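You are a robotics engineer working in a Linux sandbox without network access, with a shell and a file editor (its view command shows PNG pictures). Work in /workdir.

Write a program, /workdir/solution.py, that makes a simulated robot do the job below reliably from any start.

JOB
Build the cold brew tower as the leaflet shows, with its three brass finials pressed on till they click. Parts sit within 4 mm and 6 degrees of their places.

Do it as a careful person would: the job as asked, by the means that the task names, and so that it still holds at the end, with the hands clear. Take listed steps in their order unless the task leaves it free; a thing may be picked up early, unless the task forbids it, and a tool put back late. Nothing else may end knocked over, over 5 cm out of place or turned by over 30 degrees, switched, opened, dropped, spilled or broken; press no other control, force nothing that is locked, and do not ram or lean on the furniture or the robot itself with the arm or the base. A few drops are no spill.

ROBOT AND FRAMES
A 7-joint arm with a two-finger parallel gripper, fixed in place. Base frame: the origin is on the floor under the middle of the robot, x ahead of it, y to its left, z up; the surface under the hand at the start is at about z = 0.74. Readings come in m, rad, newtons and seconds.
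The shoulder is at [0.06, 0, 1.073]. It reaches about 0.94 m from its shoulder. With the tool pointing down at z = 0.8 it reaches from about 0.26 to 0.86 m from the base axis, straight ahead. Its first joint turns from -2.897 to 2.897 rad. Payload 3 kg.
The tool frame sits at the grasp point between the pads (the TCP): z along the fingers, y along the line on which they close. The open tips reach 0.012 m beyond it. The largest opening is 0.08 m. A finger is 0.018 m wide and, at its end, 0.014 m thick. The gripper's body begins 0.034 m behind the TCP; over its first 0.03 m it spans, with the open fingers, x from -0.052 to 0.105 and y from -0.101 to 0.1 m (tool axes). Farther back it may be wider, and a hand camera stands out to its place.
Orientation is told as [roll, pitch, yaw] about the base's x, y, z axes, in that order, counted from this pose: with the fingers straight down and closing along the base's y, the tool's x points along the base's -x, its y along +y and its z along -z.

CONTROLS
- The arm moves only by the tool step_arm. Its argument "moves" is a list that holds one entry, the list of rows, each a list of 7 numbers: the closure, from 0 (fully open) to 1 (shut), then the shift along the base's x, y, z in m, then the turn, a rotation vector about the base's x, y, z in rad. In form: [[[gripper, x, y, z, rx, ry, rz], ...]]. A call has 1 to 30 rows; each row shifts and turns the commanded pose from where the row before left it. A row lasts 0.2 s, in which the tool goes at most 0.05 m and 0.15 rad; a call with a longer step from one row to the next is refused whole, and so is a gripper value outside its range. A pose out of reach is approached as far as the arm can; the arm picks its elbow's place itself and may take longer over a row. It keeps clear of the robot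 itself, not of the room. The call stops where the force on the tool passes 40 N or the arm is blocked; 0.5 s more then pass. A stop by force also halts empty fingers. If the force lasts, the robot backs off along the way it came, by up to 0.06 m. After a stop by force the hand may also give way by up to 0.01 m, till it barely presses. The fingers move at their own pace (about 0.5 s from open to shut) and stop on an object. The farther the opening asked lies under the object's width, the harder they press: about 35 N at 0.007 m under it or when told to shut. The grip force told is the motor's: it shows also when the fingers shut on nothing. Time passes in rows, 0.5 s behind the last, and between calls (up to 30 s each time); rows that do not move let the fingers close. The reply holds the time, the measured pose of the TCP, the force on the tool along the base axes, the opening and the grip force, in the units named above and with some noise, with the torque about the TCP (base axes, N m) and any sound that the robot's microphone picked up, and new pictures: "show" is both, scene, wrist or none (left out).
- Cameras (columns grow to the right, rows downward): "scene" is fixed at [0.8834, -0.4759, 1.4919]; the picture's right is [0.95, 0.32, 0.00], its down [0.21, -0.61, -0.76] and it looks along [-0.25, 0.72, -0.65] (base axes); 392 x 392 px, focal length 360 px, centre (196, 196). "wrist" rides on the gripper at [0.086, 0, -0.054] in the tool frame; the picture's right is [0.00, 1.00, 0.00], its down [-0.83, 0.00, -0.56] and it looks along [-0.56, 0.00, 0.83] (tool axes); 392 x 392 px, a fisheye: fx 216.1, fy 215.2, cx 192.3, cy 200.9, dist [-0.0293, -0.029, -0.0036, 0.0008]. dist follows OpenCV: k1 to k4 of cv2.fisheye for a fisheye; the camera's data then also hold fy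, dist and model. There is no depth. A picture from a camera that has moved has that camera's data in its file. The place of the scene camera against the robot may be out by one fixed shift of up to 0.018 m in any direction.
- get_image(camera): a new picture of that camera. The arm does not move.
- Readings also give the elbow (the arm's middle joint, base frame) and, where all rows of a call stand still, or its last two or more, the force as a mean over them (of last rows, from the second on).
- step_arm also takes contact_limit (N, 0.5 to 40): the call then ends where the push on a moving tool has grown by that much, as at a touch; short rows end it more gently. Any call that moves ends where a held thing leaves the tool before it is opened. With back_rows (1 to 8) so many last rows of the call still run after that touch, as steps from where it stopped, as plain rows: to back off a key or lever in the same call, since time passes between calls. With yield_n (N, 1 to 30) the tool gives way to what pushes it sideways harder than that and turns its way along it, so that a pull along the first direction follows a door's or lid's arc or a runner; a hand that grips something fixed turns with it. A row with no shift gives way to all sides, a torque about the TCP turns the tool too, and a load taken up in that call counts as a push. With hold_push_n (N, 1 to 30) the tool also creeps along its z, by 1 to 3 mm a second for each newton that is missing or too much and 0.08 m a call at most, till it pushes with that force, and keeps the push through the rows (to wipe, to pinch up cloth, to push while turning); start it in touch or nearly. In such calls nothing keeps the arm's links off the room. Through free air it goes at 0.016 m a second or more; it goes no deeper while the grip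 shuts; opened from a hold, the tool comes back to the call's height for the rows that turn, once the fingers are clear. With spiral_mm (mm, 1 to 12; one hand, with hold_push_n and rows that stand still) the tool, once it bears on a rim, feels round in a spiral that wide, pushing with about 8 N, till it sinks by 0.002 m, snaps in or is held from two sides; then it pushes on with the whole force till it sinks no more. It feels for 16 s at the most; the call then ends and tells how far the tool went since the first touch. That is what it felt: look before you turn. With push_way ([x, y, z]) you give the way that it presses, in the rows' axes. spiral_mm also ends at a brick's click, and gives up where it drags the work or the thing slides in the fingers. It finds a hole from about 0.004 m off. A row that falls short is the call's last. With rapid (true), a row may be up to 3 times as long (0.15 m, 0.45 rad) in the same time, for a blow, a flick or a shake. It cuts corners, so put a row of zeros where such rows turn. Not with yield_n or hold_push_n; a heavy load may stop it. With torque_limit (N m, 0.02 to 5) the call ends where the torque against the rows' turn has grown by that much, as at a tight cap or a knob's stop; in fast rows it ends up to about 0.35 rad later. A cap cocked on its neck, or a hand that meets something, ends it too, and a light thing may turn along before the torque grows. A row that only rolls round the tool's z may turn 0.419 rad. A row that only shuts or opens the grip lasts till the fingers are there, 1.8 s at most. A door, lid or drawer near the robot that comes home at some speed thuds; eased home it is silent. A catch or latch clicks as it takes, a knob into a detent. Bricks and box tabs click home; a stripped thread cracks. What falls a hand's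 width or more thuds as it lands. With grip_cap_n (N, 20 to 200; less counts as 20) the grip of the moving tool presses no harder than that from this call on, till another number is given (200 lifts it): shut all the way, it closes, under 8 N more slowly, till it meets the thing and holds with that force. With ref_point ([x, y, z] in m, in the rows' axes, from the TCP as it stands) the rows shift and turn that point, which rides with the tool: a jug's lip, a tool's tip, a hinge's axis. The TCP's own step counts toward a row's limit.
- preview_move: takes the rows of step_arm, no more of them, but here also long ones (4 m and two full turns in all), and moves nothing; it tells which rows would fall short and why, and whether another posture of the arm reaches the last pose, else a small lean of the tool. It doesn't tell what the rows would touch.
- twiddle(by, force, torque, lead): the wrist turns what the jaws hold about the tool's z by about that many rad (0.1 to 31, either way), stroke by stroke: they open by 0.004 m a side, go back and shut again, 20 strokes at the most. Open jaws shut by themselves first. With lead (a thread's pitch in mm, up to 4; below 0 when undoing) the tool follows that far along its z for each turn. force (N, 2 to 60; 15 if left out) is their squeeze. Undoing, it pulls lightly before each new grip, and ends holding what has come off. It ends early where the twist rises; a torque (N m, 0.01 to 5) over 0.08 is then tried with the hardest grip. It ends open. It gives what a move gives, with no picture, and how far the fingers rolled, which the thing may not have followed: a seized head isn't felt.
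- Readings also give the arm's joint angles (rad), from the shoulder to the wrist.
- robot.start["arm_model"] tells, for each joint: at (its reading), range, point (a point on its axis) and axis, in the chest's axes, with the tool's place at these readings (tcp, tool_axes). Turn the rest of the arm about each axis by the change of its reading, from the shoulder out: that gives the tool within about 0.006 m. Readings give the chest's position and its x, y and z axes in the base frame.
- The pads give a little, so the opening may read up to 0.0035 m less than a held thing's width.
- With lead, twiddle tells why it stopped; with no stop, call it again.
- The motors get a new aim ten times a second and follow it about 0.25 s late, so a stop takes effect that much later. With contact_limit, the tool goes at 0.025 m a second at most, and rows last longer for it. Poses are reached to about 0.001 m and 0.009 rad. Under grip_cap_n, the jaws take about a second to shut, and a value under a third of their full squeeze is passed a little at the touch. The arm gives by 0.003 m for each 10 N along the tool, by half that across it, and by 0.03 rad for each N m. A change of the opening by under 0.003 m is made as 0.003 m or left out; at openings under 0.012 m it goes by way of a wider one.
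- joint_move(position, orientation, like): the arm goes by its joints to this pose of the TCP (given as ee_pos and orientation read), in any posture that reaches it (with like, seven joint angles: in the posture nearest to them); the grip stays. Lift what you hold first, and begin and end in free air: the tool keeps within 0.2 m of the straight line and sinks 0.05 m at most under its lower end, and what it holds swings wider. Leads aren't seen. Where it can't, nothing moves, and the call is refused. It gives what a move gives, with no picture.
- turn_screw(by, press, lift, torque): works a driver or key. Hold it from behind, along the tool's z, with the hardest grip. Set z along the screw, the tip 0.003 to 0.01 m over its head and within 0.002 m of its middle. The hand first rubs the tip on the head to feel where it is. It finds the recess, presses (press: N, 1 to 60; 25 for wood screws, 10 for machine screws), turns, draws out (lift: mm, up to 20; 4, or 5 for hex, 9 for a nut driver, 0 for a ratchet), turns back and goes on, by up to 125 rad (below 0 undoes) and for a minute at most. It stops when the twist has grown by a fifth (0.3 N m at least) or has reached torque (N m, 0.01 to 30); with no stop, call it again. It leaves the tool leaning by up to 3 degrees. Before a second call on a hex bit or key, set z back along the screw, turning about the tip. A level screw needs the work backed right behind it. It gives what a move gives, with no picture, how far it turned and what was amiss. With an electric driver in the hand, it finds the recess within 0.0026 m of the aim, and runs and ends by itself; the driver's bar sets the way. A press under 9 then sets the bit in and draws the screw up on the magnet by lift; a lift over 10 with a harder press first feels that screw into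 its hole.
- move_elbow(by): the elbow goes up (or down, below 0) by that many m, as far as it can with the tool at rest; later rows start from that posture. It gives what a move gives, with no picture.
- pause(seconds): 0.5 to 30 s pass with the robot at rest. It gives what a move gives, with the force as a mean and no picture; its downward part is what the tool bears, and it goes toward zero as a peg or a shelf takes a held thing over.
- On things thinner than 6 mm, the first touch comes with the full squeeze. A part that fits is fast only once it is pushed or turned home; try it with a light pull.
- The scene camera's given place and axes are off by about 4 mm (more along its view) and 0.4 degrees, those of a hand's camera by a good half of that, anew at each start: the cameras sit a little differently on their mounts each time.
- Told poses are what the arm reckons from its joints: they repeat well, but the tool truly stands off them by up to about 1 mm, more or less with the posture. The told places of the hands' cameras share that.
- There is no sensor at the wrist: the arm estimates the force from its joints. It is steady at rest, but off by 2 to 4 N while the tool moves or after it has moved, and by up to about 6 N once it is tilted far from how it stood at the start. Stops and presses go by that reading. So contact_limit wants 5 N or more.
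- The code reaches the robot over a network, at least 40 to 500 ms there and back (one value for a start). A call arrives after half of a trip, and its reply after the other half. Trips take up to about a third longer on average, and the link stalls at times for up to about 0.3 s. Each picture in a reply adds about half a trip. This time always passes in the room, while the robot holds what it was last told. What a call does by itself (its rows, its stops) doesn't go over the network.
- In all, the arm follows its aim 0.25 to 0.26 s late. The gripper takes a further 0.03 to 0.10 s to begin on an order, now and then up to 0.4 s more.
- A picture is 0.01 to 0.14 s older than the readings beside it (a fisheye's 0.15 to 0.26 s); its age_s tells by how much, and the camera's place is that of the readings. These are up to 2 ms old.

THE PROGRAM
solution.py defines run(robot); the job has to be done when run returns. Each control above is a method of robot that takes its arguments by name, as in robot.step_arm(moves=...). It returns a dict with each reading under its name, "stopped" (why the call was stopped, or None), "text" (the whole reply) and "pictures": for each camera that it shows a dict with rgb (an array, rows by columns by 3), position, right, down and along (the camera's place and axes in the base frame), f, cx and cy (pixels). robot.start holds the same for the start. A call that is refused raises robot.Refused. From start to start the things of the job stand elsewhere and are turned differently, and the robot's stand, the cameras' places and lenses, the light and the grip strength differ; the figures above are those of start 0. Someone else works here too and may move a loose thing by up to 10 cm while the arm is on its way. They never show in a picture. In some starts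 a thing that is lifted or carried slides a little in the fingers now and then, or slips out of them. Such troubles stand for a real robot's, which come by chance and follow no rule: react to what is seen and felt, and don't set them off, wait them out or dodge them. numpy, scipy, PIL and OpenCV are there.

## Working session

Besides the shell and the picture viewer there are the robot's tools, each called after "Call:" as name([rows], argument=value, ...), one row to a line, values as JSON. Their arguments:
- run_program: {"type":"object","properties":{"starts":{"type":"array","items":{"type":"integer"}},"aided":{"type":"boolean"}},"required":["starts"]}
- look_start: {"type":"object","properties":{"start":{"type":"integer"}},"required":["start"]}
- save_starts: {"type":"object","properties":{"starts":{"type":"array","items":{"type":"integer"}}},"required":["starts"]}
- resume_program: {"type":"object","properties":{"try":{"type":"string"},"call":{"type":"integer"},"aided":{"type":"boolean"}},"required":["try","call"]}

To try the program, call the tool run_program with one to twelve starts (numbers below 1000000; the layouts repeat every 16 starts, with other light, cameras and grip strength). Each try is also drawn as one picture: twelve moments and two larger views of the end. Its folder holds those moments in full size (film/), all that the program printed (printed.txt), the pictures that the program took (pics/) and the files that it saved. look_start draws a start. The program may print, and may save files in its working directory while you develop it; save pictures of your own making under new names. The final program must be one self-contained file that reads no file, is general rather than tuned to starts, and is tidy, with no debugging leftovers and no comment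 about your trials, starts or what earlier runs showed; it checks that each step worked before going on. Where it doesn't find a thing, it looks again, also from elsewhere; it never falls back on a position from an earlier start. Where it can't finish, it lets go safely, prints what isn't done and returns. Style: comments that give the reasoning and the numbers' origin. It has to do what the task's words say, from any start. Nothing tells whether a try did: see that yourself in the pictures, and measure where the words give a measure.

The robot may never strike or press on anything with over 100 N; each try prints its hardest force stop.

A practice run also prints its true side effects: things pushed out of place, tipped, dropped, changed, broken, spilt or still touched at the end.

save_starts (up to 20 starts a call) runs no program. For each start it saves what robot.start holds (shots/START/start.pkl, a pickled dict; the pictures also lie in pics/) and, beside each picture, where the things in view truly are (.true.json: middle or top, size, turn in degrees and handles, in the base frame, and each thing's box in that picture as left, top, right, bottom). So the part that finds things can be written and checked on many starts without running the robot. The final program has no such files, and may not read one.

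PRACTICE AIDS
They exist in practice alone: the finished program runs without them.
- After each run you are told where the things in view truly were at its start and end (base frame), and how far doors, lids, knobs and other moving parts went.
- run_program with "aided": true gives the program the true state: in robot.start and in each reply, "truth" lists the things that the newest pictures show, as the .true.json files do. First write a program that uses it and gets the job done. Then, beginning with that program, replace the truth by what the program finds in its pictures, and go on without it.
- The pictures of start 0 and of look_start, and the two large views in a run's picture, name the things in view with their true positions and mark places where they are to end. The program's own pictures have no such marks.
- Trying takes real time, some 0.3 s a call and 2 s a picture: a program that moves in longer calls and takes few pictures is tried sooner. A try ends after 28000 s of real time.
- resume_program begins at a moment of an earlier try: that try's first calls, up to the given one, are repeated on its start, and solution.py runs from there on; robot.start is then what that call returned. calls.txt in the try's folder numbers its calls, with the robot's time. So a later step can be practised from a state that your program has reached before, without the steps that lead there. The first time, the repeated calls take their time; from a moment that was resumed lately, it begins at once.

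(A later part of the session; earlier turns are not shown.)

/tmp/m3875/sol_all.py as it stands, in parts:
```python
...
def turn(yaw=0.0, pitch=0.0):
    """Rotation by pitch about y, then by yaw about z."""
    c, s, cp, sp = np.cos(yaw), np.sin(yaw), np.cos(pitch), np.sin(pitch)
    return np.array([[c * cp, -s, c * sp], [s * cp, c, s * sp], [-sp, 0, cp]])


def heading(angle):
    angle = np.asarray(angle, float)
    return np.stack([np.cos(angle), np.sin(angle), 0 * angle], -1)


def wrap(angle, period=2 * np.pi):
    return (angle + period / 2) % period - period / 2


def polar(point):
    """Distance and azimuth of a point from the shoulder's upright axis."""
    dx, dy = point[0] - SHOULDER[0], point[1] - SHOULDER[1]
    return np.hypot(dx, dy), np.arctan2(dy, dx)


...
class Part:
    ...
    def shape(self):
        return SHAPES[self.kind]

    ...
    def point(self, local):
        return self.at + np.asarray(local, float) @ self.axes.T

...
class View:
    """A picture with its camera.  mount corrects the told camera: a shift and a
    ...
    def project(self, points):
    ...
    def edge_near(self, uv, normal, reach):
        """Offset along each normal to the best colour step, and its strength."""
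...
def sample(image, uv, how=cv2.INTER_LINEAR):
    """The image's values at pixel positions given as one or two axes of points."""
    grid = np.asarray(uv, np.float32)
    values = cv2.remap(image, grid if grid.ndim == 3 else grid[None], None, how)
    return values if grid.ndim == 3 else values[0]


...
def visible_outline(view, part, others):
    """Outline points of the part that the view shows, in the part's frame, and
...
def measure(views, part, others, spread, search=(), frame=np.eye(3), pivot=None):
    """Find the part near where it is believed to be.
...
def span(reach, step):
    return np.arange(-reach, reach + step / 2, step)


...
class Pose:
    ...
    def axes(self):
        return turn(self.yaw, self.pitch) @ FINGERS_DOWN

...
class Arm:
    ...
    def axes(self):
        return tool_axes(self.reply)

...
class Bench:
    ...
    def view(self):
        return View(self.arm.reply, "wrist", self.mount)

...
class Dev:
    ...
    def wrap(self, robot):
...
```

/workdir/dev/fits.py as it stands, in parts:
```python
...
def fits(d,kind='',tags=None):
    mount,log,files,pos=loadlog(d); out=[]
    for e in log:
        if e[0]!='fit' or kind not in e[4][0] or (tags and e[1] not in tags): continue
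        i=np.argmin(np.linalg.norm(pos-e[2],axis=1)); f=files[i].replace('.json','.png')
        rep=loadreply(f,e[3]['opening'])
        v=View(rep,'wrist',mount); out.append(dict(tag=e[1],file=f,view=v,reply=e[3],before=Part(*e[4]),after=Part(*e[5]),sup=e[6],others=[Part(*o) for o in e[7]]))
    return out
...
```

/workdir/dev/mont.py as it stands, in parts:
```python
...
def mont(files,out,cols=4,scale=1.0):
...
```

View /tmp/f.png

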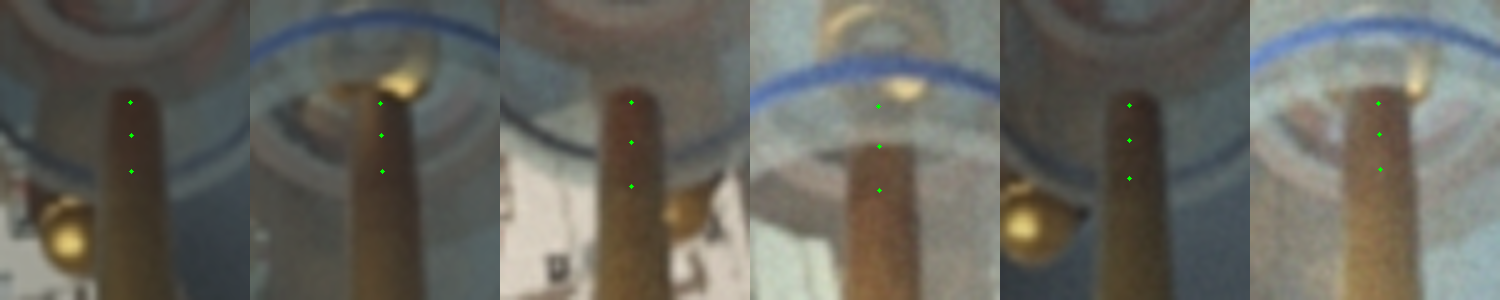

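View /workdir/runs/023_start34/film.png

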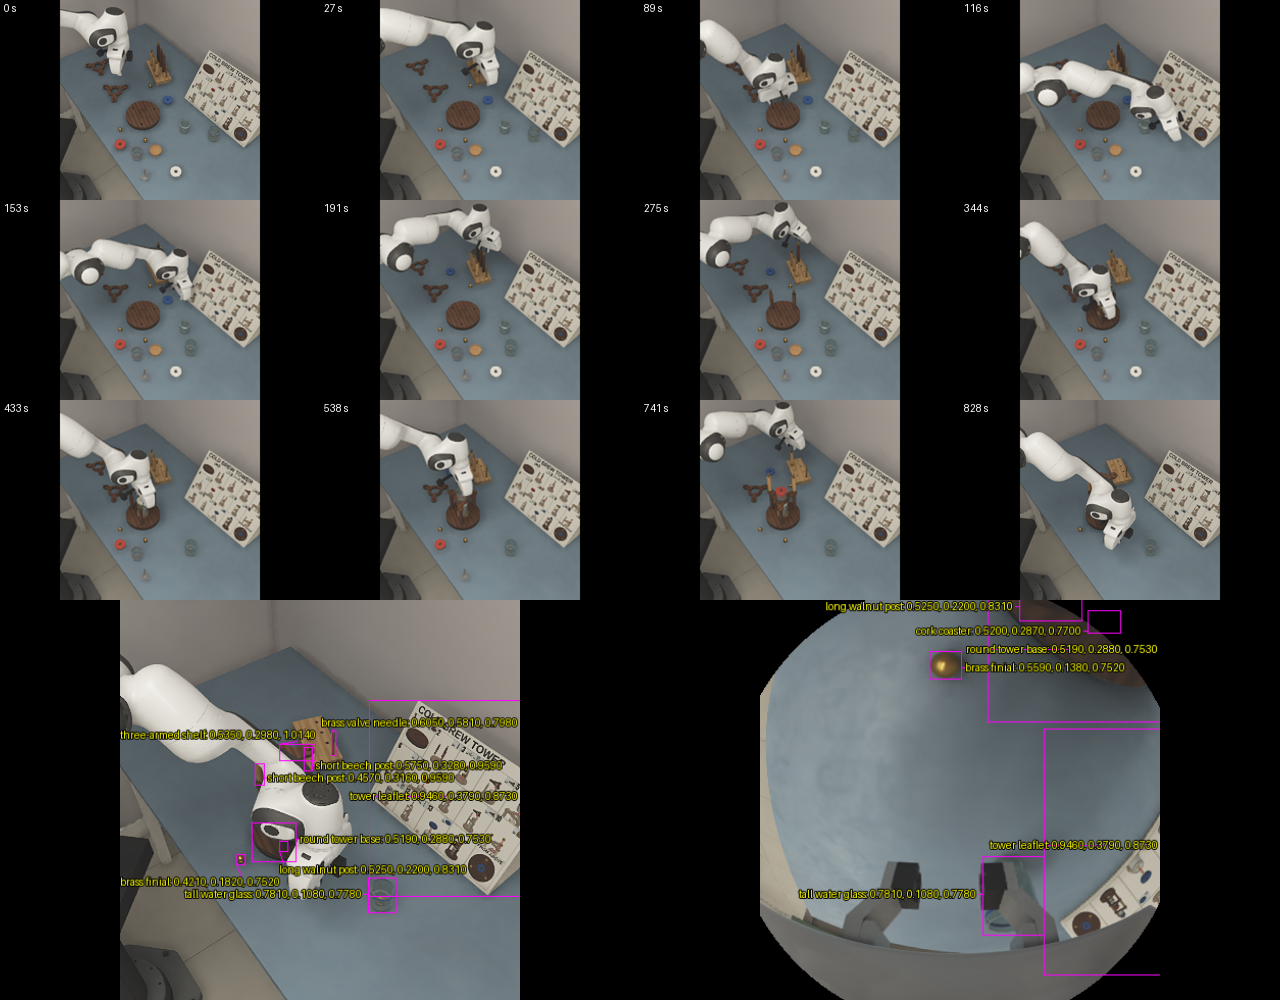

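```bash
cd /workdir && cat > dev/fk.py <<'E'
from ld import *
M=pickle.load(open('/workdir/shots/0/start.pkl','rb'))['arm_model']
def fk(q):
    R=np.eye(3); t=np.zeros(3); P=[];A=[]
    for p,a,q0,qq in zip(M['point'],M['axis'],M['at'],q):
        p=R@np.array(p)+t; a=R@np.array(a); a/=np.linalg.norm(a); P.append(p+[0,0,1.073]); A.append(a)
        r=Rotation.from_rotvec(a*(qq-q0)).as_matrix(); R=r@R; t=r@(t-p)+p
    return np.array(P),np.array(A),R@np.array(M['tcp'])+t+[0,0,1.073],R@np.array(M['tool_axes']).T
def spheres(q):
    P,A,tcp,_=fk(q); w=P[5]; z=A[4]; y=A[5]; x=np.cross(y,z)
    L=[(0,.03,0,.06),(0,.078,0,.056),(0,0,-.22,.06),(0,0,-.30,.06),(0,.052,-.18,.04),(0,.08,-.14,.03),(0,.085,-.11,.03),(0,.09,-.08,.032),(0,.095,-.05,.035),(0,-.0,0,.052)]
    out=[(*(w+a*x+b*y+c*z),r) for a,b,c,r in L]
    out+=[(*(P[6]+A[6]*d),.046) for d in (-.14,-.107,-.07,-.04)]+[(*P[3],.07)]
    return np.array(out)
if __name__=='__main__':
    ims=[]
    for n in (0,2,5):
        s=pickle.load(open('shots/%d/start.pkl'%n,'rb')); v=View(s,'scene',np.zeros(7)); im=cv2.resize(v.rgb[...,::-1].astype(np.uint8),None,fx=2,fy=2,interpolation=cv2.INTER_CUBIC)
        for *c,r in spheres(s['joint angles']):
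            uv=v.project(np.array([c]))[0]; cv2.circle(im,tuple((uv*2+.5).astype(int)),int(2*r*v.focal[0]/((c-v.eye)@v.axes[2])),(0,0,255),1)
        ims.append(im[:450,:500])
    s=pickle.load(open('shots/2/start.pkl','rb')); v=View(s,'scene',np.zeros(7))
    f=sorted(glob.glob('runs/023_start34/film/*.png'))[-1]; im=cv2.imread(f); k=784/im.shape[0]; im=cv2.resize(im,None,fx=k,fy=k,interpolation=cv2.INTER_CUBIC)
    for *c,r in spheres([.6,.5,-.42,2.07,.34,.62,.37]):
        uv=v.project(np.array([c]))[0]; cv2.circle(im,tuple((uv*2+.5).astype(int)),int(2*r*v.focal[0]/((c-v.eye)@v.axes[2])),(0,0,255),1)
    ims.append(im[100:600,:500]); mont(ims,'/tmp/f.png',2)
    S_=spheres([.6,.5,-.42,2.07,.34,.62,.37]); print(S_); print(fk([.6,.5,-.42,2.07,.34,.62,.37])[2])
    for run in ('023_start32','023_start34'):
        _,log=pickle.load(open('runs/%s/log.pkl'%run,'rb')); last=None; out=[]
        for e in log:
            if e[0]=='call':
                r=e[1]; tw=wrap(r['orientation'][2]-polar(r['ee_pos'])[1]); j=r['joint angles'][2]
                if last is None or abs(tw-last[0])>.3 or abs(j-last[1])>.12: out.append('(%.1f r%.2f: %.2f)'%(tw,polar(r['ee_pos'])[0],j)); last=tw,j
        print(' '.join(out))
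E
PYTHONPATH=dev python3 dev/fk.py
```

```text
Traceback (most recent call last):
  File "/workdir/dev/fk.py", line 1, in <module>
    from ld import *
  File "/workdir/dev/ld.py", line 2, in <module>
    import numpy as np, cv2
ModuleNotFoundError: No module named 'cv2'
```

View /tmp/f.png

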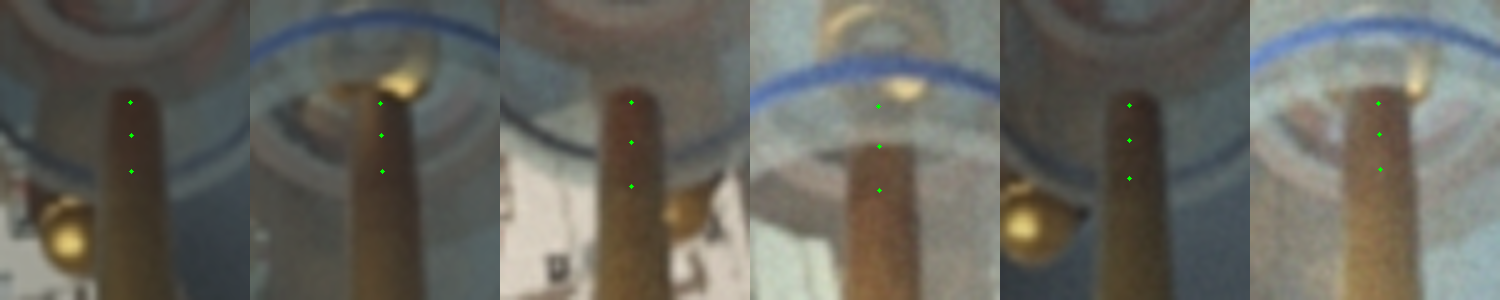

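```bash
cd /workdir && python3 dev/fk.py
```

```text
[[0.552 0.139 1.052 0.06 ]
 [0.554 0.186 1.052 0.056]
 [0.42  0.115 1.229 0.06 ]
 [0.372 0.117 1.293 0.06 ]
 [0.446 0.166 1.197 0.04 ]
 [0.471 0.192 1.164 0.03 ]
 [0.489 0.197 1.14  0.03 ]
 [0.507 0.201 1.116 0.032]
 [0.525 0.205 1.092 0.035]
 [0.55  0.109 1.052 0.052]
 [0.638 0.104 1.086 0.046]
 [0.638 0.104 1.053 0.046]
 [0.639 0.104 1.016 0.046]
 [0.639 0.104 0.986 0.046]
 [0.259 0.095 1.314 0.07 ]]
[0.642 0.105 0.846]
(0.0 r0.42: 0.62) (0.0 r0.42: 0.45) (0.0 r0.42: 0.28) (-0.0 r0.42: 0.11) (-0.0 r0.42: -0.02) (0.0 r0.66: 0.12) (0.0 r0.66: 0.27) (0.0 r0.66: 0.41) (0.0 r0.66: 0.58) (2.9 r0.70: 1.01) (-3.1 r0.70: 1.03) (-3.1 r0.70: 0.90) (-3.1 r0.70: 0.68) (3.1 r0.54: 1.09) (3.1 r0.54: 0.81) (1.5 r0.59: 0.51) (0.0 r0.64: 0.19) (-1.5 r0.59: -0.13) (-0.0 r0.64: 0.10) (0.2 r0.56: 0.46) (0.2 r0.82: 0.01) (0.2 r0.60: 0.16) (-0.3 r0.78: 0.04) (0.0 r0.66: -0.05) (-0.4 r0.75: 0.08) (0.0 r0.55: -0.06) (-0.0 r0.73: 0.15) (0.0 r0.57: -0.12) (-0.0 r0.64: -0.25) (0.2 r0.59: -0.06) (0.3 r0.56: 0.10) (0.1 r0.64: -0.04) (-0.0 r0.72: -0.18) (-0.0 r0.59: -0.01) (-0.5 r0.64: -0.21) (-0.0 r0.59: -0.08) (-0.2 r0.76: 0.08) (0.7 r0.57: 0.55) (0.7 r0.57: 0.35) (0.3 r0.61: 0.26) (0.1 r0.64: 0.13) (-0.0 r0.55: 0.26) (-0.0 r0.33: -0.04) (0.0 r0.33: 0.16) (0.0 r0.81: 0.29) (-0.0 r0.73: 0.48) (0.0 r0.60: 0.35) (-0.0 r0.38: 0.18)
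(-0.0 r0.42: 0.23) (-0.0 r0.42: 0.07) (-0.0 r0.42: -0.13) (0.0 r0.42: -0.29) (-0.0 r0.42: -0.47) (0.0 r0.66: -0.31) (0.0 r0.66: -0.13) (0.0 r0.66: 0.01) (0.0 r0.66: 0.15) (2.9 r0.70: 0.60) (-3.1 r0.70: 0.63) (-3.1 r0.70: 0.50) (-3.1 r0.70: 0.23) (-3.1 r0.49: 0.45) (1.5 r0.54: 0.09) (0.0 r0.59: -0.21) (-1.5 r0.54: -0.53) (0.0 r0.59: -0.41) (0.0 r0.73: -0.23) (0.3 r0.82: -0.11) (0.0 r0.61: -0.33) (0.3 r0.84: -0.03) (0.0 r0.51: -0.24) (0.0 r0.86: -0.05) (-0.0 r0.54: -0.29) (-0.0 r0.51: -0.09) (-0.0 r0.51: 0.04) (-0.0 r0.51: -0.31) (-0.3 r0.65: -0.35) (0.1 r0.54: -0.28) (-0.3 r0.72: 0.01) (0.0 r0.60: -0.23) (-0.0 r0.56: -0.38) (0.0 r0.53: -0.55) (-0.0 r0.54: -0.28) (0.0 r0.48: -0.56) (-0.0 r0.56: -0.39) (0.3 r0.76: -0.25) (0.0 r0.61: -0.43) (0.3 r0.78: -0.23) (-0.0 r0.51: -0.38) (-0.0 r0.80: -0.18) (-0.0 r0.54: -0.36) (-0.3 r0.60: -0.11) (0.1 r0.59: -0.35) (-0.6 r0.59: -0.43)
```

View /tmp/f.png

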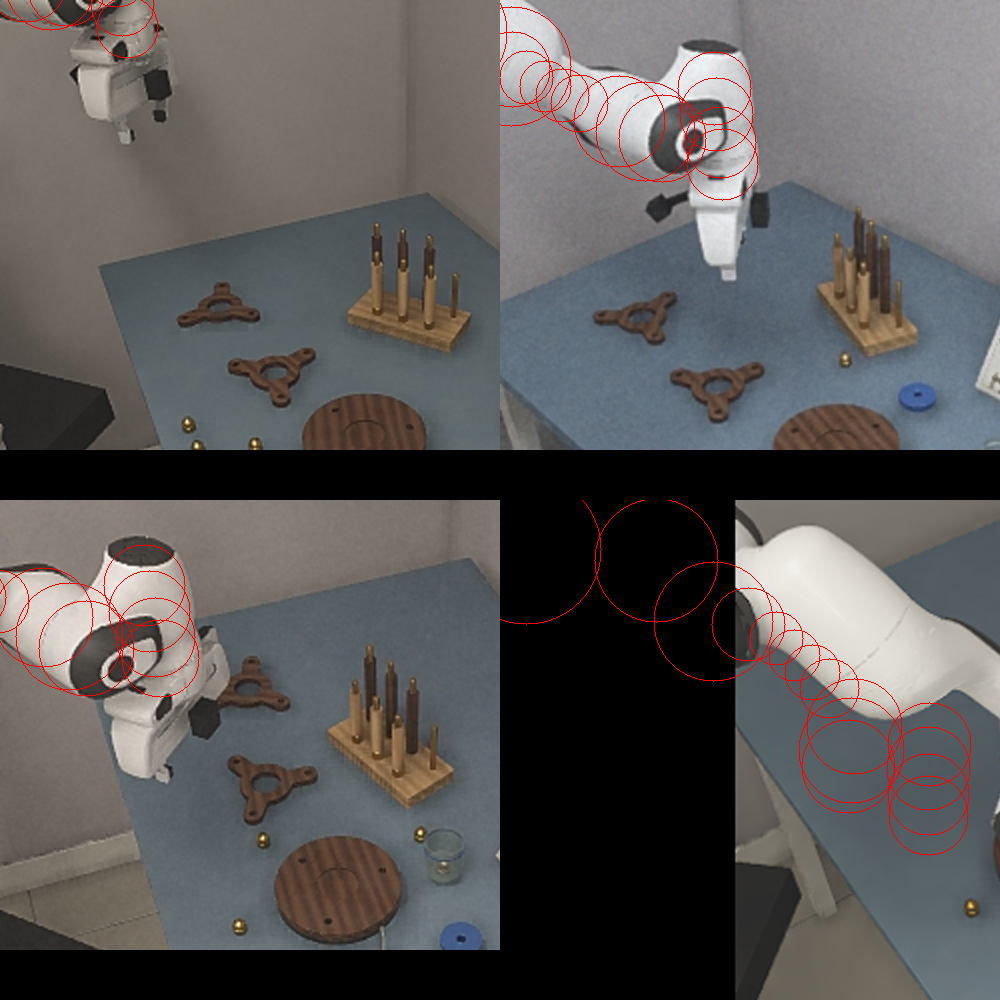

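```bash
cd /workdir
cat > dev/stats.py <<'E'
"""stats.py RUNGLOB : per kind support and offsets of the logged fits"""
from ld import *
import collections
runs=sorted(sum([glob.glob('/workdir/runs/'+g) for g in sys.argv[1:]],[])); T=collections.defaultdict(list); R=collections.defaultdict(list)
for d in runs:
    _,log=pickle.load(open(d+'/log.pkl','rb'))
    for e in log:
        if e[0]=='fit':
            lv=turn(e[3]['orientation'][2]); dd=(e[5][1]-e[4][1])@lv*1e3
            T[e[1],e[4][0]].append([e[6],*dd]); R[d[-11:],e[1]].append(dd)
for tag in ('locate','beside','ref','hand','hover','rod','touch','placed'):
    print(tag)
    for (t,k),v in T.items():
        if t==tag: v=np.array(v); print('   %-14s n %3d sup min %.2f p10 %.2f med %.2f   med d'%(k,len(v),v[:,0].min(),np.percentile(v[:,0],10),np.median(v[:,0])),np.round(np.median(v[:,1:],0),1),'mad',np.round(1.48*np.median(abs(v[:,1:]-np.median(v[:,1:],0)),0),1))
for d in runs: print(d[-11:],*[(t,np.round(np.median(R[d[-11:],t],0),1).tolist()) for t in ('ref','hand','hover','placed') if R[d[-11:],t]])
E
python3 dev/stats.py '023_*'; grep -h -E "again|SLID|park|!!" runs/023_start3[234]/printed.txt | cut -c1-110
```

```text
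locate
   base           n  24 sup min 0.75 p10 0.78 med 0.84   med d [0.  0.5 0.3] mad [0.4 0.3 0.3]
   filter         n   5 sup min 0.73 p10 0.77 med 0.93   med d [-0.3  0.2  0.1] mad [0.3 0.8 0. ]
   blue lid       n   3 sup min 0.53 p10 0.55 med 0.62   med d [ 0.  -0.2 -0.4] mad [0.1 0.5 0.2]
   walnut post    n  12 sup min 0.63 p10 0.65 med 0.68   med d [-0.7  0.8 -0. ] mad [0.9 1.5 0.1]
   coaster        n   4 sup min 0.62 p10 0.67 med 0.85   med d [-0.1 -0.6 -0.5] mad [0.3 0.7 0.3]
   carafe         n   4 sup min 0.46 p10 0.49 med 0.63   med d [ 0.  -0.1  0.2] mad [0.8 0.5 0.2]
   white lid      n   4 sup min 0.97 p10 0.97 med 0.98   med d [-0.7  0.3 -0.4] mad [0.5 0.4 0. ]
   shelf          n   7 sup min 0.71 p10 0.72 med 0.77   med d [ 0.1 -0.2  0.5] mad [0.6 0.7 0.2]
   grounds glass  n   4 sup min 0.66 p10 0.67 med 0.68   med d [-0.9  1.   0.3] mad [0.4 0.3 0.1]
   red lid        n   5 sup min 0.02 p10 0.35 med 0.91   med d [-0.1  0.1 -0.6] mad [0.3 0.9 0.4]
   beech post     n   9 sup min 0.57 p10 0.58 med 0.62   med d [-1.  -0.7  0.1] mad [0.5 1.4 0.1]
   finial         n   7 sup min 0.65 p10 0.66 med 0.67   med d [-0.2  1.1  0.1] mad [0.7 0.8 0.1]
   water glass    n   4 sup min 0.59 p10 0.62 med 0.74   med d [-0.7 -0.1  0.7] mad [1.4 0.3 0.2]
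   needle         n   7 sup min 0.15 p10 0.15 med 0.18   med d [-1.5 -0.1 -0. ] mad [0.9 0.3 0. ]
beside
   blue lid       n  12 sup min 0.69 p10 0.71 med 0.75   med d [ 0.2 -0.  -0.3] mad [1.2 0.4 0.1]
   finial         n  16 sup min 0.68 p10 0.70 med 0.79   med d [-0.2  0.5 -0. ] mad [0.5 0.9 0.1]
   red lid        n   4 sup min 0.70 p10 0.74 med 0.82   med d [-0.5  0.7 -0.4] mad [0.1 0.2 0. ]
   water glass    n   5 sup min 0.52 p10 0.58 med 0.69   med d [ 0.  -0.4  0.8] mad [0.3 1.7 0.1]
   grounds glass  n   3 sup min 0.69 p10 0.70 med 0.72   med d [-0.7  0.7  0.3] mad [1.  0.3 0.6]
   filter         n   3 sup min 0.63 p10 0.66 med 0.78   med d [0.  0.9 0.2] mad [0.9 0.6 0.3]
   shelf          n   2 sup min 0.78 p10 0.78 med 0.80   med d [-0.9 -0.2  0.2] mad [0.3 0.8 0.3]
ref
   filter         n   5 sup min 0.72 p10 0.75 med 0.82   med d [0.1 0.1 0.2] mad [0.1 0.4 0.1]
   blue lid       n   3 sup min 0.51 p10 0.55 med 0.68   med d [-0.2  0.7  0.2] mad [0.3 0.9 0. ]
   walnut post    n  12 sup min 0.53 p10 0.55 med 0.61   med d [-0.2  0.4  0.5] mad [0.2 0.6 0.2]
   coaster        n   4 sup min 0.42 p10 0.45 med 0.52   med d [-0.2 -0.3  0. ] mad [0.1 0.5 0.2]
   carafe         n   4 sup min 0.61 p10 0.62 med 0.66   med d [-0.4 -0.2  0.8] mad [0.5 0.4 0.1]
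   white lid      n   4 sup min 0.85 p10 0.85 med 0.88   med d [-0.1 -0.4  0.2] mad [0.2 0.6 0.1]
   shelf          n   7 sup min 0.50 p10 0.53 med 0.62   med d [-0.1  0.4  0.5] mad [0.  0.3 0. ]
   grounds glass  n   4 sup min 0.70 p10 0.72 med 0.79   med d [-0.1  0.1  0.9] mad [0.  0.1 0.1]
   red lid        n   3 sup min 0.79 p10 0.80 med 0.82   med d [ 0.2 -0.2  0.1] mad [0.1 0.2 0. ]
   beech post     n   9 sup min 0.39 p10 0.48 med 0.55   med d [-0.2  0.3  0.6] mad [0.1 0.3 0.2]
   finial         n   7 sup min 0.40 p10 0.49 med 0.59   med d [0.1 0.5 0. ] mad [0.1 0.4 0.2]
   water glass    n   4 sup min 0.71 p10 0.72 med 0.77   med d [ 0.1 -0.8  0.7] mad [0.3 0.3 0. ]
   needle         n   2 sup min 0.63 p10 0.64 med 0.69   med d [0.1 0.7 0.1] mad [0. 0. 0.]
hand
   filter         n  13 sup min 0.24 p10 0.32 med 0.69   med d [-0.3  0.1 -0.5] mad [1.7 0.6 0.5]
   blue lid       n   4 sup min 0.69 p10 0.71 med 0.73   med d [ 0.4  0.5 -0.4] mad [0.1 0.1 0.2]
   walnut post    n  12 sup min 0.39 p10 0.42 med 0.56   med d [ 0.8 -0.2  0.1] mad [1.9 0.6 0.5]
   coaster        n   8 sup min 0.68 p10 0.68 med 0.75   med d [-0.   0.1  0. ] mad [0.3 0.5 0.3]
   carafe         n   8 sup min 0.64 p10 0.65 med 0.67   med d [-0.3  0.3  0.1] mad [0.4 0.7 0.3]
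   white lid      n   8 sup min 0.78 p10 0.79 med 0.84   med d [ 0.3  0.1 -0.2] mad [0.5 0.7 0.1]
   shelf          n   7 sup min 0.52 p10 0.54 med 0.65   med d [-0.2  0.1 -0. ] mad [0.2 0.1 0.2]
   grounds glass  n   4 sup min 0.64 p10 0.65 med 0.71   med d [-0.4 -0.1 -0.2] mad [0.2 0.8 0.1]
   red lid        n   6 sup min 0.78 p10 0.79 med 0.81   med d [ 0.5  0.2 -0.4] mad [0.3 0.3 0.2]
   beech post     n   9 sup min 0.49 p10 0.55 med 0.65   med d [-0.4  0.   0.2] mad [0.5 0.5 0.1]
   finial         n   7 sup min 0.57 p10 0.63 med 0.72   med d [-0.   0.3  0.1] mad [0.6 0.3 0.5]
   water glass    n   4 sup min 0.70 p10 0.71 med 0.72   med d [0.1 0.1 0. ] mad [0.1 0.2 0.1]
   needle         n  19 sup min 0.50 p10 0.63 med 0.71   med d [-0.6  0.1  0.1] mad [1.5 0.1 0.3]
hover
   base           n  20 sup min 0.63 p10 0.67 med 0.75   med d [ 0.   0.1 -0. ] mad [0.3 0.2 0.2]
   coaster        n   8 sup min 0.63 p10 0.64 med 0.70   med d [-0.   0.1  0.2] mad [0.2 0.3 0.2]
   carafe         n   8 sup min 0.60 p10 0.62 med 0.68   med d [0.  0.  0.5] mad [0.2 0.2 0.1]
   walnut post    n   8 sup min 0.50 p10 0.64 med 0.76   med d [-0.3  0.4 -0. ] mad [0.3 0.3 0. ]
   shelf          n  21 sup min 0.43 p10 0.53 med 0.71   med d [ 0.  -0.1  0.4] mad [0.4 0.3 0.3]
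   grounds glass  n  15 sup min 0.53 p10 0.54 med 0.63   med d [-0.  -0.   0.5] mad [0.4 0.3 0.3]
   beech post     n   6 sup min 0.53 p10 0.56 med 0.62   med d [-0.1  0.2 -0. ] mad [0.2 0.4 0. ]
   water glass    n  19 sup min 0.59 p10 0.60 med 0.64   med d [ 0.  -0.   0.5] mad [0.2 0.2 0.1]
rod
   filter         n   3 sup min 0.58 p10 0.59 med 0.65   med d [ 0.  -0.1 -0. ] mad [0.  0.2 0. ]
   needle         n   1 sup min 0.65 p10 0.65 med 0.65   med d [-0.   0.1  0. ] mad [0. 0. 0.]
touch
   filter         n   8 sup min 0.26 p10 0.26 med 0.43   med d [ 0.1  0.1 -0.4] mad [0.7 0.3 0.4]
   blue lid       n   3 sup min 0.60 p10 0.61 med 0.67   med d [ 0.4  0.5 -0.2] mad [0.1 0.1 0.1]
   walnut post    n  12 sup min 0.36 p10 0.40 med 0.52   med d [-0.5 -0.1 -0. ] mad [0.6 0.7 0.2]
   coaster        n   4 sup min 0.61 p10 0.61 med 0.64   med d [-0.1  0.3  0.5] mad [0.5 0.3 0.2]
   carafe         n   4 sup min 0.60 p10 0.62 med 0.66   med d [-0.5  0.3  0.3] mad [0.5 0.6 0.1]
   white lid      n   4 sup min 0.83 p10 0.84 med 0.88   med d [ 0.2  0.2 -0.1] mad [0.4 0.6 0.3]
   shelf          n   7 sup min 0.51 p10 0.56 med 0.63   med d [-0.2  0.   0. ] mad [0.5 0.2 0.2]
   grounds glass  n   4 sup min 0.71 p10 0.71 med 0.72   med d [-0.5  0.   0.1] mad [0.3 0.6 0.3]
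   red lid        n   3 sup min 0.83 p10 0.83 med 0.83   med d [ 0.3  0.1 -0.4] mad [0.3 0.5 0. ]
   beech post     n   9 sup min 0.48 p10 0.50 med 0.64   med d [-0.4  0.2  0.3] mad [0.7 0.5 0.4]
   finial         n   7 sup min 0.47 p10 0.50 med 0.55   med d [-0.1  0.2  0.5] mad [0.3 0.1 0.5]
   water glass    n   4 sup min 0.70 p10 0.70 med 0.72   med d [0.  0.3 0.1] mad [0.1 0.3 0.1]
   needle         n  17 sup min 0.59 p10 0.62 med 0.69   med d [-2.9 -0.   0.1] mad [1.4 0.1 0.1]
placed
   filter         n   4 sup min 0.61 p10 0.64 med 0.69   med d [0.2 0.3 0.1] mad [0.1 0.1 0.1]
   blue lid       n   3 sup min 0.57 p10 0.59 med 0.68   med d [-0.1  0.5 -0.4] mad [0.  0.2 0.2]
   walnut post    n  12 sup min 0.33 p10 0.41 med 0.55   med d [-0.2 -0.3 -0.1] mad [0.4 0.2 0.2]
   coaster        n   4 sup min 0.91 p10 0.91 med 0.92   med d [-0.4 -0.1  0.3] mad [0.3 0.3 0. ]
   carafe         n   4 sup min 0.67 p10 0.67 med 0.69   med d [-0.3  0.4  0.5] mad [0.4 0.7 0.1]
   white lid      n   4 sup min 0.91 p10 0.92 med 0.94   med d [-0.2 -0.2  0.1] mad [0.3 0.4 0.1]
   shelf          n   7 sup min 0.71 p10 0.71 med 0.77   med d [-0.5 -0.1  0.5] mad [0.1 0.2 0.1]
   grounds glass  n   4 sup min 0.66 p10 0.66 med 0.67   med d [-0.3 -0.2  0.6] mad [0.6 0.6 0.1]
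   red lid        n   3 sup min 0.80 p10 0.81 med 0.85   med d [ 0.1  0.1 -0.3] mad [0.1 0.5 0. ]
   beech post     n   9 sup min 0.74 p10 0.75 med 0.77   med d [-0.2 -0.   0.2] mad [0.3 0.5 0.1]
   finial         n   7 sup min 0.34 p10 0.41 med 0.56   med d [-0.6 -0.7 -0.2] mad [0.3 0.5 0.2]
   water glass    n   4 sup min 0.54 p10 0.57 med 0.65   med d [0.2 0.3 0.7] mad [0.5 0.1 0. ]
   needle         n   2 sup min 0.17 p10 0.23 med 0.45   med d [-0.2  0.2 -0.1] mad [0.  0.4 0.1]
023_start32 ('ref', [-0.1, 0.5, 0.3]) ('hand', [0.4, 0.4, 0.0]) ('hover', [-0.0, -0.0, 0.2]) ('placed', [-0.2, 0.2, -0.1])
023_start33 ('ref', [-0.0, -0.8, 0.5]) ('hand', [-0.9, -0.4, -0.2]) ('hover', [0.0, 0.1, 0.3]) ('placed', [-0.5, -0.4, 0.2])
023_start34 ('ref', [-0.2, 0.0, 0.6]) ('hand', [-0.1, -0.2, -0.1]) ('hover', [0.0, -0.0, 0.2]) ('placed', [-0.1, -0.2, 0.2])
023_start35 ('ref', [-0.1, 0.4, 0.3]) ('hand', [-0.0, 0.3, 0.1]) ('hover', [0.0, 0.0, 0.4]) ('placed', [-0.3, 0.0, 0.1])
  104 === park filter
  138 === park blue lid
  530 SLID [1.14  0.639 0.167] 0.30705366
  546   !! None {'the forearm leant on something, up to 15 N': ''} [ 0.27  0.9  -0.11  1.52  0.14  0.72 -0.08]
  548   !! None {'the forearm leant on something, up to 9 N': ''} [ 0.28  0.87 -0.12  1.54  0.13  0.74 -0.08] 
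  556   !! None {'the forearm leant on something, up to 9 N': ''} [ 0.26  0.91 -0.1   1.53  0.12  0.71 -0.07]
  778 SLID [-0.153  0.239 -2.352] 0.17907877
  819   !! None {'heard': 'snap'} [ 0.24  0.07  0.26  2.12 -0.02  0.95  0.02]
  820 SLID [-0.746  0.111 -3.031] 0.070819914
  865   !! None {'heard': 'snap'} [ 0.04  0.11  0.25  2.07 -0.03  0.96  0.02]
  866 SLID [ 0.149  0.252 -1.681] 0.061624456
   96 === park finial
  126 === park water glass
  299 SLID [ 1.987 -0.393  0.591] 0.25398216
  492 SLID [ 8.25  -0.847  4.755] 0.2646105
  105 === park water glass
  141 === park blue lid
  596 again red lid [0.525 0.066 0.74 ] 1.0
  820   !! stopped in row 26: the arm was blocked (forearm on something outside); the commanded pose is now th
  823   !! stopped in row 4: the arm was blocked (forearm on something outside); the commanded pose is now the
  825   !! stopped in row 4: the arm was blocked (forearm on something outside); the commanded pose is now the
  828   !! stopped in row 4: the arm was blocked (forearm on something outside); the commanded pose is now the
```

```bash
cd /workdir && sed -n '/=== finial 1/,/=== water/p' runs/023_start32/printed.txt | cut -c1-150; sed -n '/^  52[0-9] /,/^  56[0-9] /p' runs/023_start32/printed.txt | cut -c1-150 | head -24; python3 dev/fits.py runs/023_start32 finial touch,pushed,placed 120
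```

```text
  742 === finial 1 (call 280)
  742 plan finial r 0.43 twist 0.00 pitch 0.00
  749   locate finial        sup 0.65 d [-0.1  1.4  0.1] [0. 0. 0.]
  749   beside finial        sup 0.75 d [ 0.  -0.1 -0. ] [0. 0. 0.]
  756 gripped finial 0.0189 29.4 servo 0.8
  756   ref    finial        sup 0.55 d [0.1 0.7 0.2] [-0.  0. -0.]
  765   hand   finial        sup 0.84 d [0.4 0.5 0.2] [ -0. -18.   0.]
  765   hover  shelf         sup 0.86 d [0.3 0.1 0.5] [ 0.  0. -2.]
  770 miss [ 0.26   0.021 13.403] servo 0.5 0.6 0.3
  773 down stopped in row 13: [0.06  0.521 0.903] [-0.3, 2.2, -1.2]
  774   touch  finial        sup 0.64 d [-0.1  0.3  0.6] [-0.  4.  0.]
  777 pressed [ 1.138  0.699 -1.604] [-1.9, 0.7, 27.9] 0
  778   pushed finial        sup 0.59 d [0.1 0.2 2.4] [-0. -6. -0.]
  778 SLID [-0.153  0.239 -2.352] 0.17907877
  786   placed finial        sup 0.54 d [-0.6  0.6 -0.1] [ 0. -0.  0.]
  786   free   finial        sup 0.63 d [0.8 0.5 6.6] [-23.  34.   0.]
  786 === finial 2 (call 298)
  786 plan finial r 0.35 twist 0.00 pitch 0.00
  792   locate finial        sup 0.78 d [-0.6 -0.3  0.2] [0. 0. 0.]
  792   beside finial        sup 0.73 d [-0.  -0.4 -0. ] [0. 0. 0.]
  799 gripped finial 0.0189 29.3 servo 0.5
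  799   ref    finial        sup 0.59 d [-0.1  0.5 -0.2] [ 0. -0.  0.]
  808   hand   finial        sup 0.67 d [ 0.3  0.3 -0.4] [ 0. -9. -0.]
  808   hover  shelf         sup 0.78 d [ 0.4 -0.1  0.4] [ 0.  0. -4.]
  812 miss [-0.261 -0.198 13.399] servo 0.7 0.3
  815 down stopped in row 12: [0.424 0.228 1.399] [-1.1, 1.6, -0.1]
  816   touch  finial        sup 0.55 d [-0.5  0.2  0.8] [-0. 24. -0.]
  819   !! None {'heard': 'snap'} [ 0.24  0.07  0.26  2.12 -0.02  0.95  0.02]
  819 pressed [ 1.2    0.854 -2.995] [-2.8, 0.3, 28.5] 1
  820   pushed finial        sup 0.49 d [0.7 0.1 3. ] [  0. -26.   0.]
  820 SLID [-0.746  0.111 -3.031] 0.070819914
  828   placed finial        sup 0.34 d [-0.8  0.7 -0.4] [-0. -0.  0.]
  828   free   finial        sup 0.60 d [-0.3  0.3 -2.5] [ 16. -24.  -0.]
  828 === finial 3 (call 315)
  828 plan finial r 0.33 twist 0.00 pitch 0.00
  833   locate finial        sup 0.80 d [-0.1 -0.2  0.2] [0. 0. 0.]
  840 gripped finial 0.0192 29.1 servo 0.5
  840   ref    finial        sup 0.62 d [-0.   0.8  0. ] [ 0.  0. -0.]
  850   hand   finial        sup 0.84 d [0.6 0.3 0.1] [  0. -19.   0.]
  850   hover  shelf         sup 0.65 d [-0.1  0.2  0.6] [ 0.  0. -5.]
  858 miss [ 0.15  -0.094 13.002] servo 0.7 0.6 0.8 0.7 0.2
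  861 down stopped in row 12: [ 0.25  -0.094  0.802] [-0.6, 1.4, -0.3]
  862   touch  finial        sup 0.80 d [-0.3  0.3  0.5] [-0.  6. -0.]
  865   !! None {'heard': 'snap'} [ 0.04  0.11  0.25  2.07 -0.03  0.96  0.02]
  865 pressed [ 1.56   0.124 -1.494] [-1.9, 0.6, 27.4] 2
  866   pushed finial        sup 0.68 d [-0.2  0.2  1.7] [ 0. -0. -0.]
  866 SLID [ 0.149  0.252 -1.681] 0.061624456
  873   placed finial        sup 0.56 d [-0.3 -0.7 -0.2] [ 0. -0.  0.]
  873   free   finial        sup 0.57 d [ 0.  -0.4 -0.5] [ 22. -10.  -0.]
  873 === water glass (call 335)
  522 down  [-0.126  0.299 29.499] [1.3, 1.2, -1.3]
  523   hand   filter        sup 0.74 d [ 0.8  0.6 -0.1] [  0. -10.   0.]
  523   hover  grounds glass sup 0.62 d [-0.1  0.4  0.8] [0. 0. 0.]
  525 miss [-0.02  -0.048 20.099] servo 0.1
  529 down stopped in row 16: [ 0.48   0.452 -0.101] [1.0, 2.5, 0.2]
  530   touch  filter        sup 0.50 d [-1.1  0.6 -0.2] [ 0. 15.  0.]
  530 SLID [1.14  0.639 0.167] 0.30705366
  536   placed filter        sup 0.69 d [ 0.4 -0.3  0.2] [-0.  0.  0.]
  536   free   filter        sup 0.68 d [-0.1 -0.5  0.4] [-5.  5. -0.]
  536 === red lid (call 194)
  536 plan red lid r 0.70 twist 0.00 pitch 0.00
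  542   locate red lid       sup 0.96 d [-0.5  0.6 -0.6] [0. 0. 0.]
  546   !! None {'the forearm leant on something, up to 15 N': ''} [ 0.27  0.9  -0.11  1.52  0.14  0.72 -0.08]
  548   !! None {'the forearm leant on something, up to 9 N': ''} [ 0.28  0.87 -0.12  1.54  0.13  0.74 -0.08] servo 0.8
red lid: the fingers did not get down round the red lid
  548 plan red lid r 0.70 twist 0.00 pitch 0.00
  551   locate red lid       sup 0.94 d [-0.2  0.  -0.4] [0. 0. 0.]
  556   !! None {'the forearm leant on something, up to 9 N': ''} [ 0.26  0.91 -0.1   1.53  0.12  0.71 -0.07]
  557 gripped red lid 0.0531 28.5 servo 1.0
  557   ref    red lid       sup 0.79 d [ 0.2 -0.3  0.1] [ 0. -3. -0.]
  566   hand   red lid       sup 0.78 d [ 1.2  0.3 -0.6] [ 0. -9. -0.]
9
```

View /tmp/f.png

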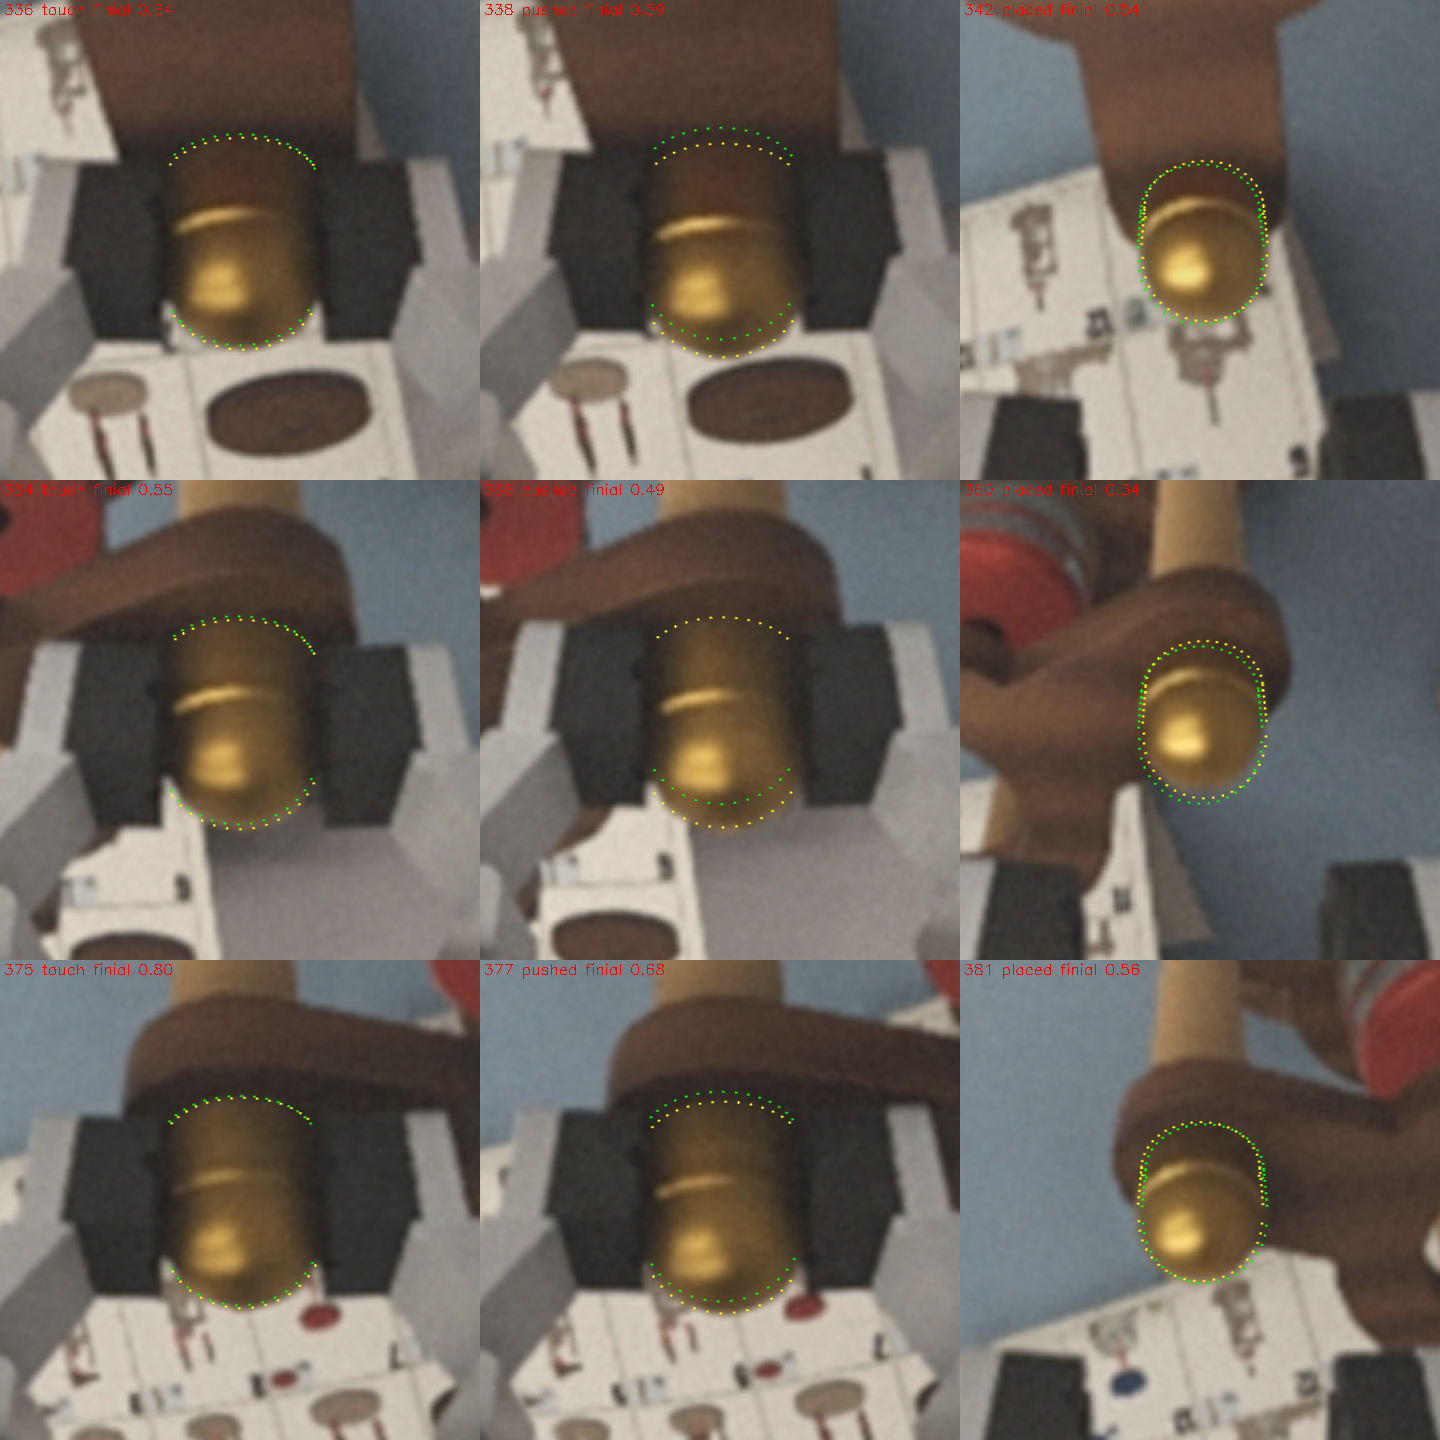

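```bash
cd /workdir
cat > dev/null.py <<'E'
from fits import *
import collections
rng=np.random.default_rng(0)
def metrics(view,part,others):
    pts,nr=visible_outline(view,part,others)
    if len(pts)<12: return None
    uv=view.project(part.point(pts)); o,st=view.edge_near(uv,nr,1.5); inl=np.abs(o)<.8
    e=uv+o[:,None]*nr; sm=cv2.GaussianBlur(view.rgb,(0,0),1.0); t=nr[:,::-1]*[1,-1]
    gn=np.linalg.norm(sample(sm,e+nr)-sample(sm,e-nr),axis=1); gt=np.linalg.norm(sample(sm,e+t)-sample(sm,e-t),axis=1)
    tr=st**2/(st**2+36)
    return [np.mean(inl*tr), np.mean(inl*gn**2/(gn**2+16+4*gt**2)), np.mean(inl*gn**2/(gn**2+9+9*gt**2)),np.mean(inl*st**2/(st**2+16+16*gt**2)),np.mean(inl*np.clip(1-(2*gt+2.5)/(gn+1e-3),0,1))]
T=collections.defaultdict(list); N=collections.defaultdict(list)
for run in sorted(glob.glob('runs/023_*')):
    for f in fits(run,'',['locate','placed','hover']):
        if f['sup']<.3 or (f['after'].kind=='needle' and '35' in run): continue
        m=metrics(f['view'],f['after'],f['others'])
        if m: T[f['tag']].append(m)
        p=replace(f['after'],at=f['after'].at+heading(rng.uniform(0,7))*rng.uniform(.022,.04))
        q,_=measure([f['view']],p,f['others'],(.002,.002,.0007,0,0,0),[(0,span(.003,.001)),(1,span(.003,.001))])
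        m=metrics(f['view'],q,f['others'])
        if m: N[f['tag']].append(m)
for k in T:
    print(k,len(T[k])); 
    for q in (0,2,10,50): print('  true',q,np.percentile(T[k],q,axis=0))
    for q in (100,98,90,50): print('  null',q,np.percentile(N[k],q,axis=0))
E
python3 dev/null.py
```

```text
locate 92
  true 0 [0.457 0.458 0.434 0.331 0.272]
  true 2 [0.496 0.503 0.444 0.344 0.284]
  true 10 [0.57  0.552 0.518 0.424 0.352]
  true 50 [0.691 0.709 0.684 0.583 0.509]
  null 100 [0.32  0.3   0.283 0.231 0.197]
  null 98 [0.296 0.29  0.279 0.221 0.178]
  null 90 [0.237 0.208 0.185 0.148 0.107]
  null 50 [0.103 0.102 0.094 0.062 0.011]
placed 66
  true 0 [0.331 0.266 0.219 0.134 0.121]
  true 2 [0.352 0.384 0.349 0.234 0.167]
  true 10 [0.534 0.489 0.441 0.316 0.258]
  true 50 [0.707 0.682 0.626 0.483 0.451]
  null 100 [0.468 0.317 0.278 0.214 0.178]
  null 98 [0.356 0.302 0.269 0.213 0.17 ]
  null 90 [0.297 0.236 0.207 0.15  0.125]
  null 50 [0.166 0.125 0.109 0.081 0.037]
hover 105
  true 0 [0.441 0.44  0.371 0.28  0.214]
  true 2 [0.505 0.455 0.416 0.305 0.259]
  true 10 [0.58  0.531 0.479 0.362 0.301]
  true 50 [0.681 0.631 0.578 0.474 0.414]
  null 100 [0.74  0.706 0.673 0.586 0.551]
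  null 98 [0.444 0.4   0.338 0.221 0.183]
  null 90 [0.311 0.184 0.16  0.104 0.066]
  null 50 [0.161 0.122 0.105 0.064 0.023]
```

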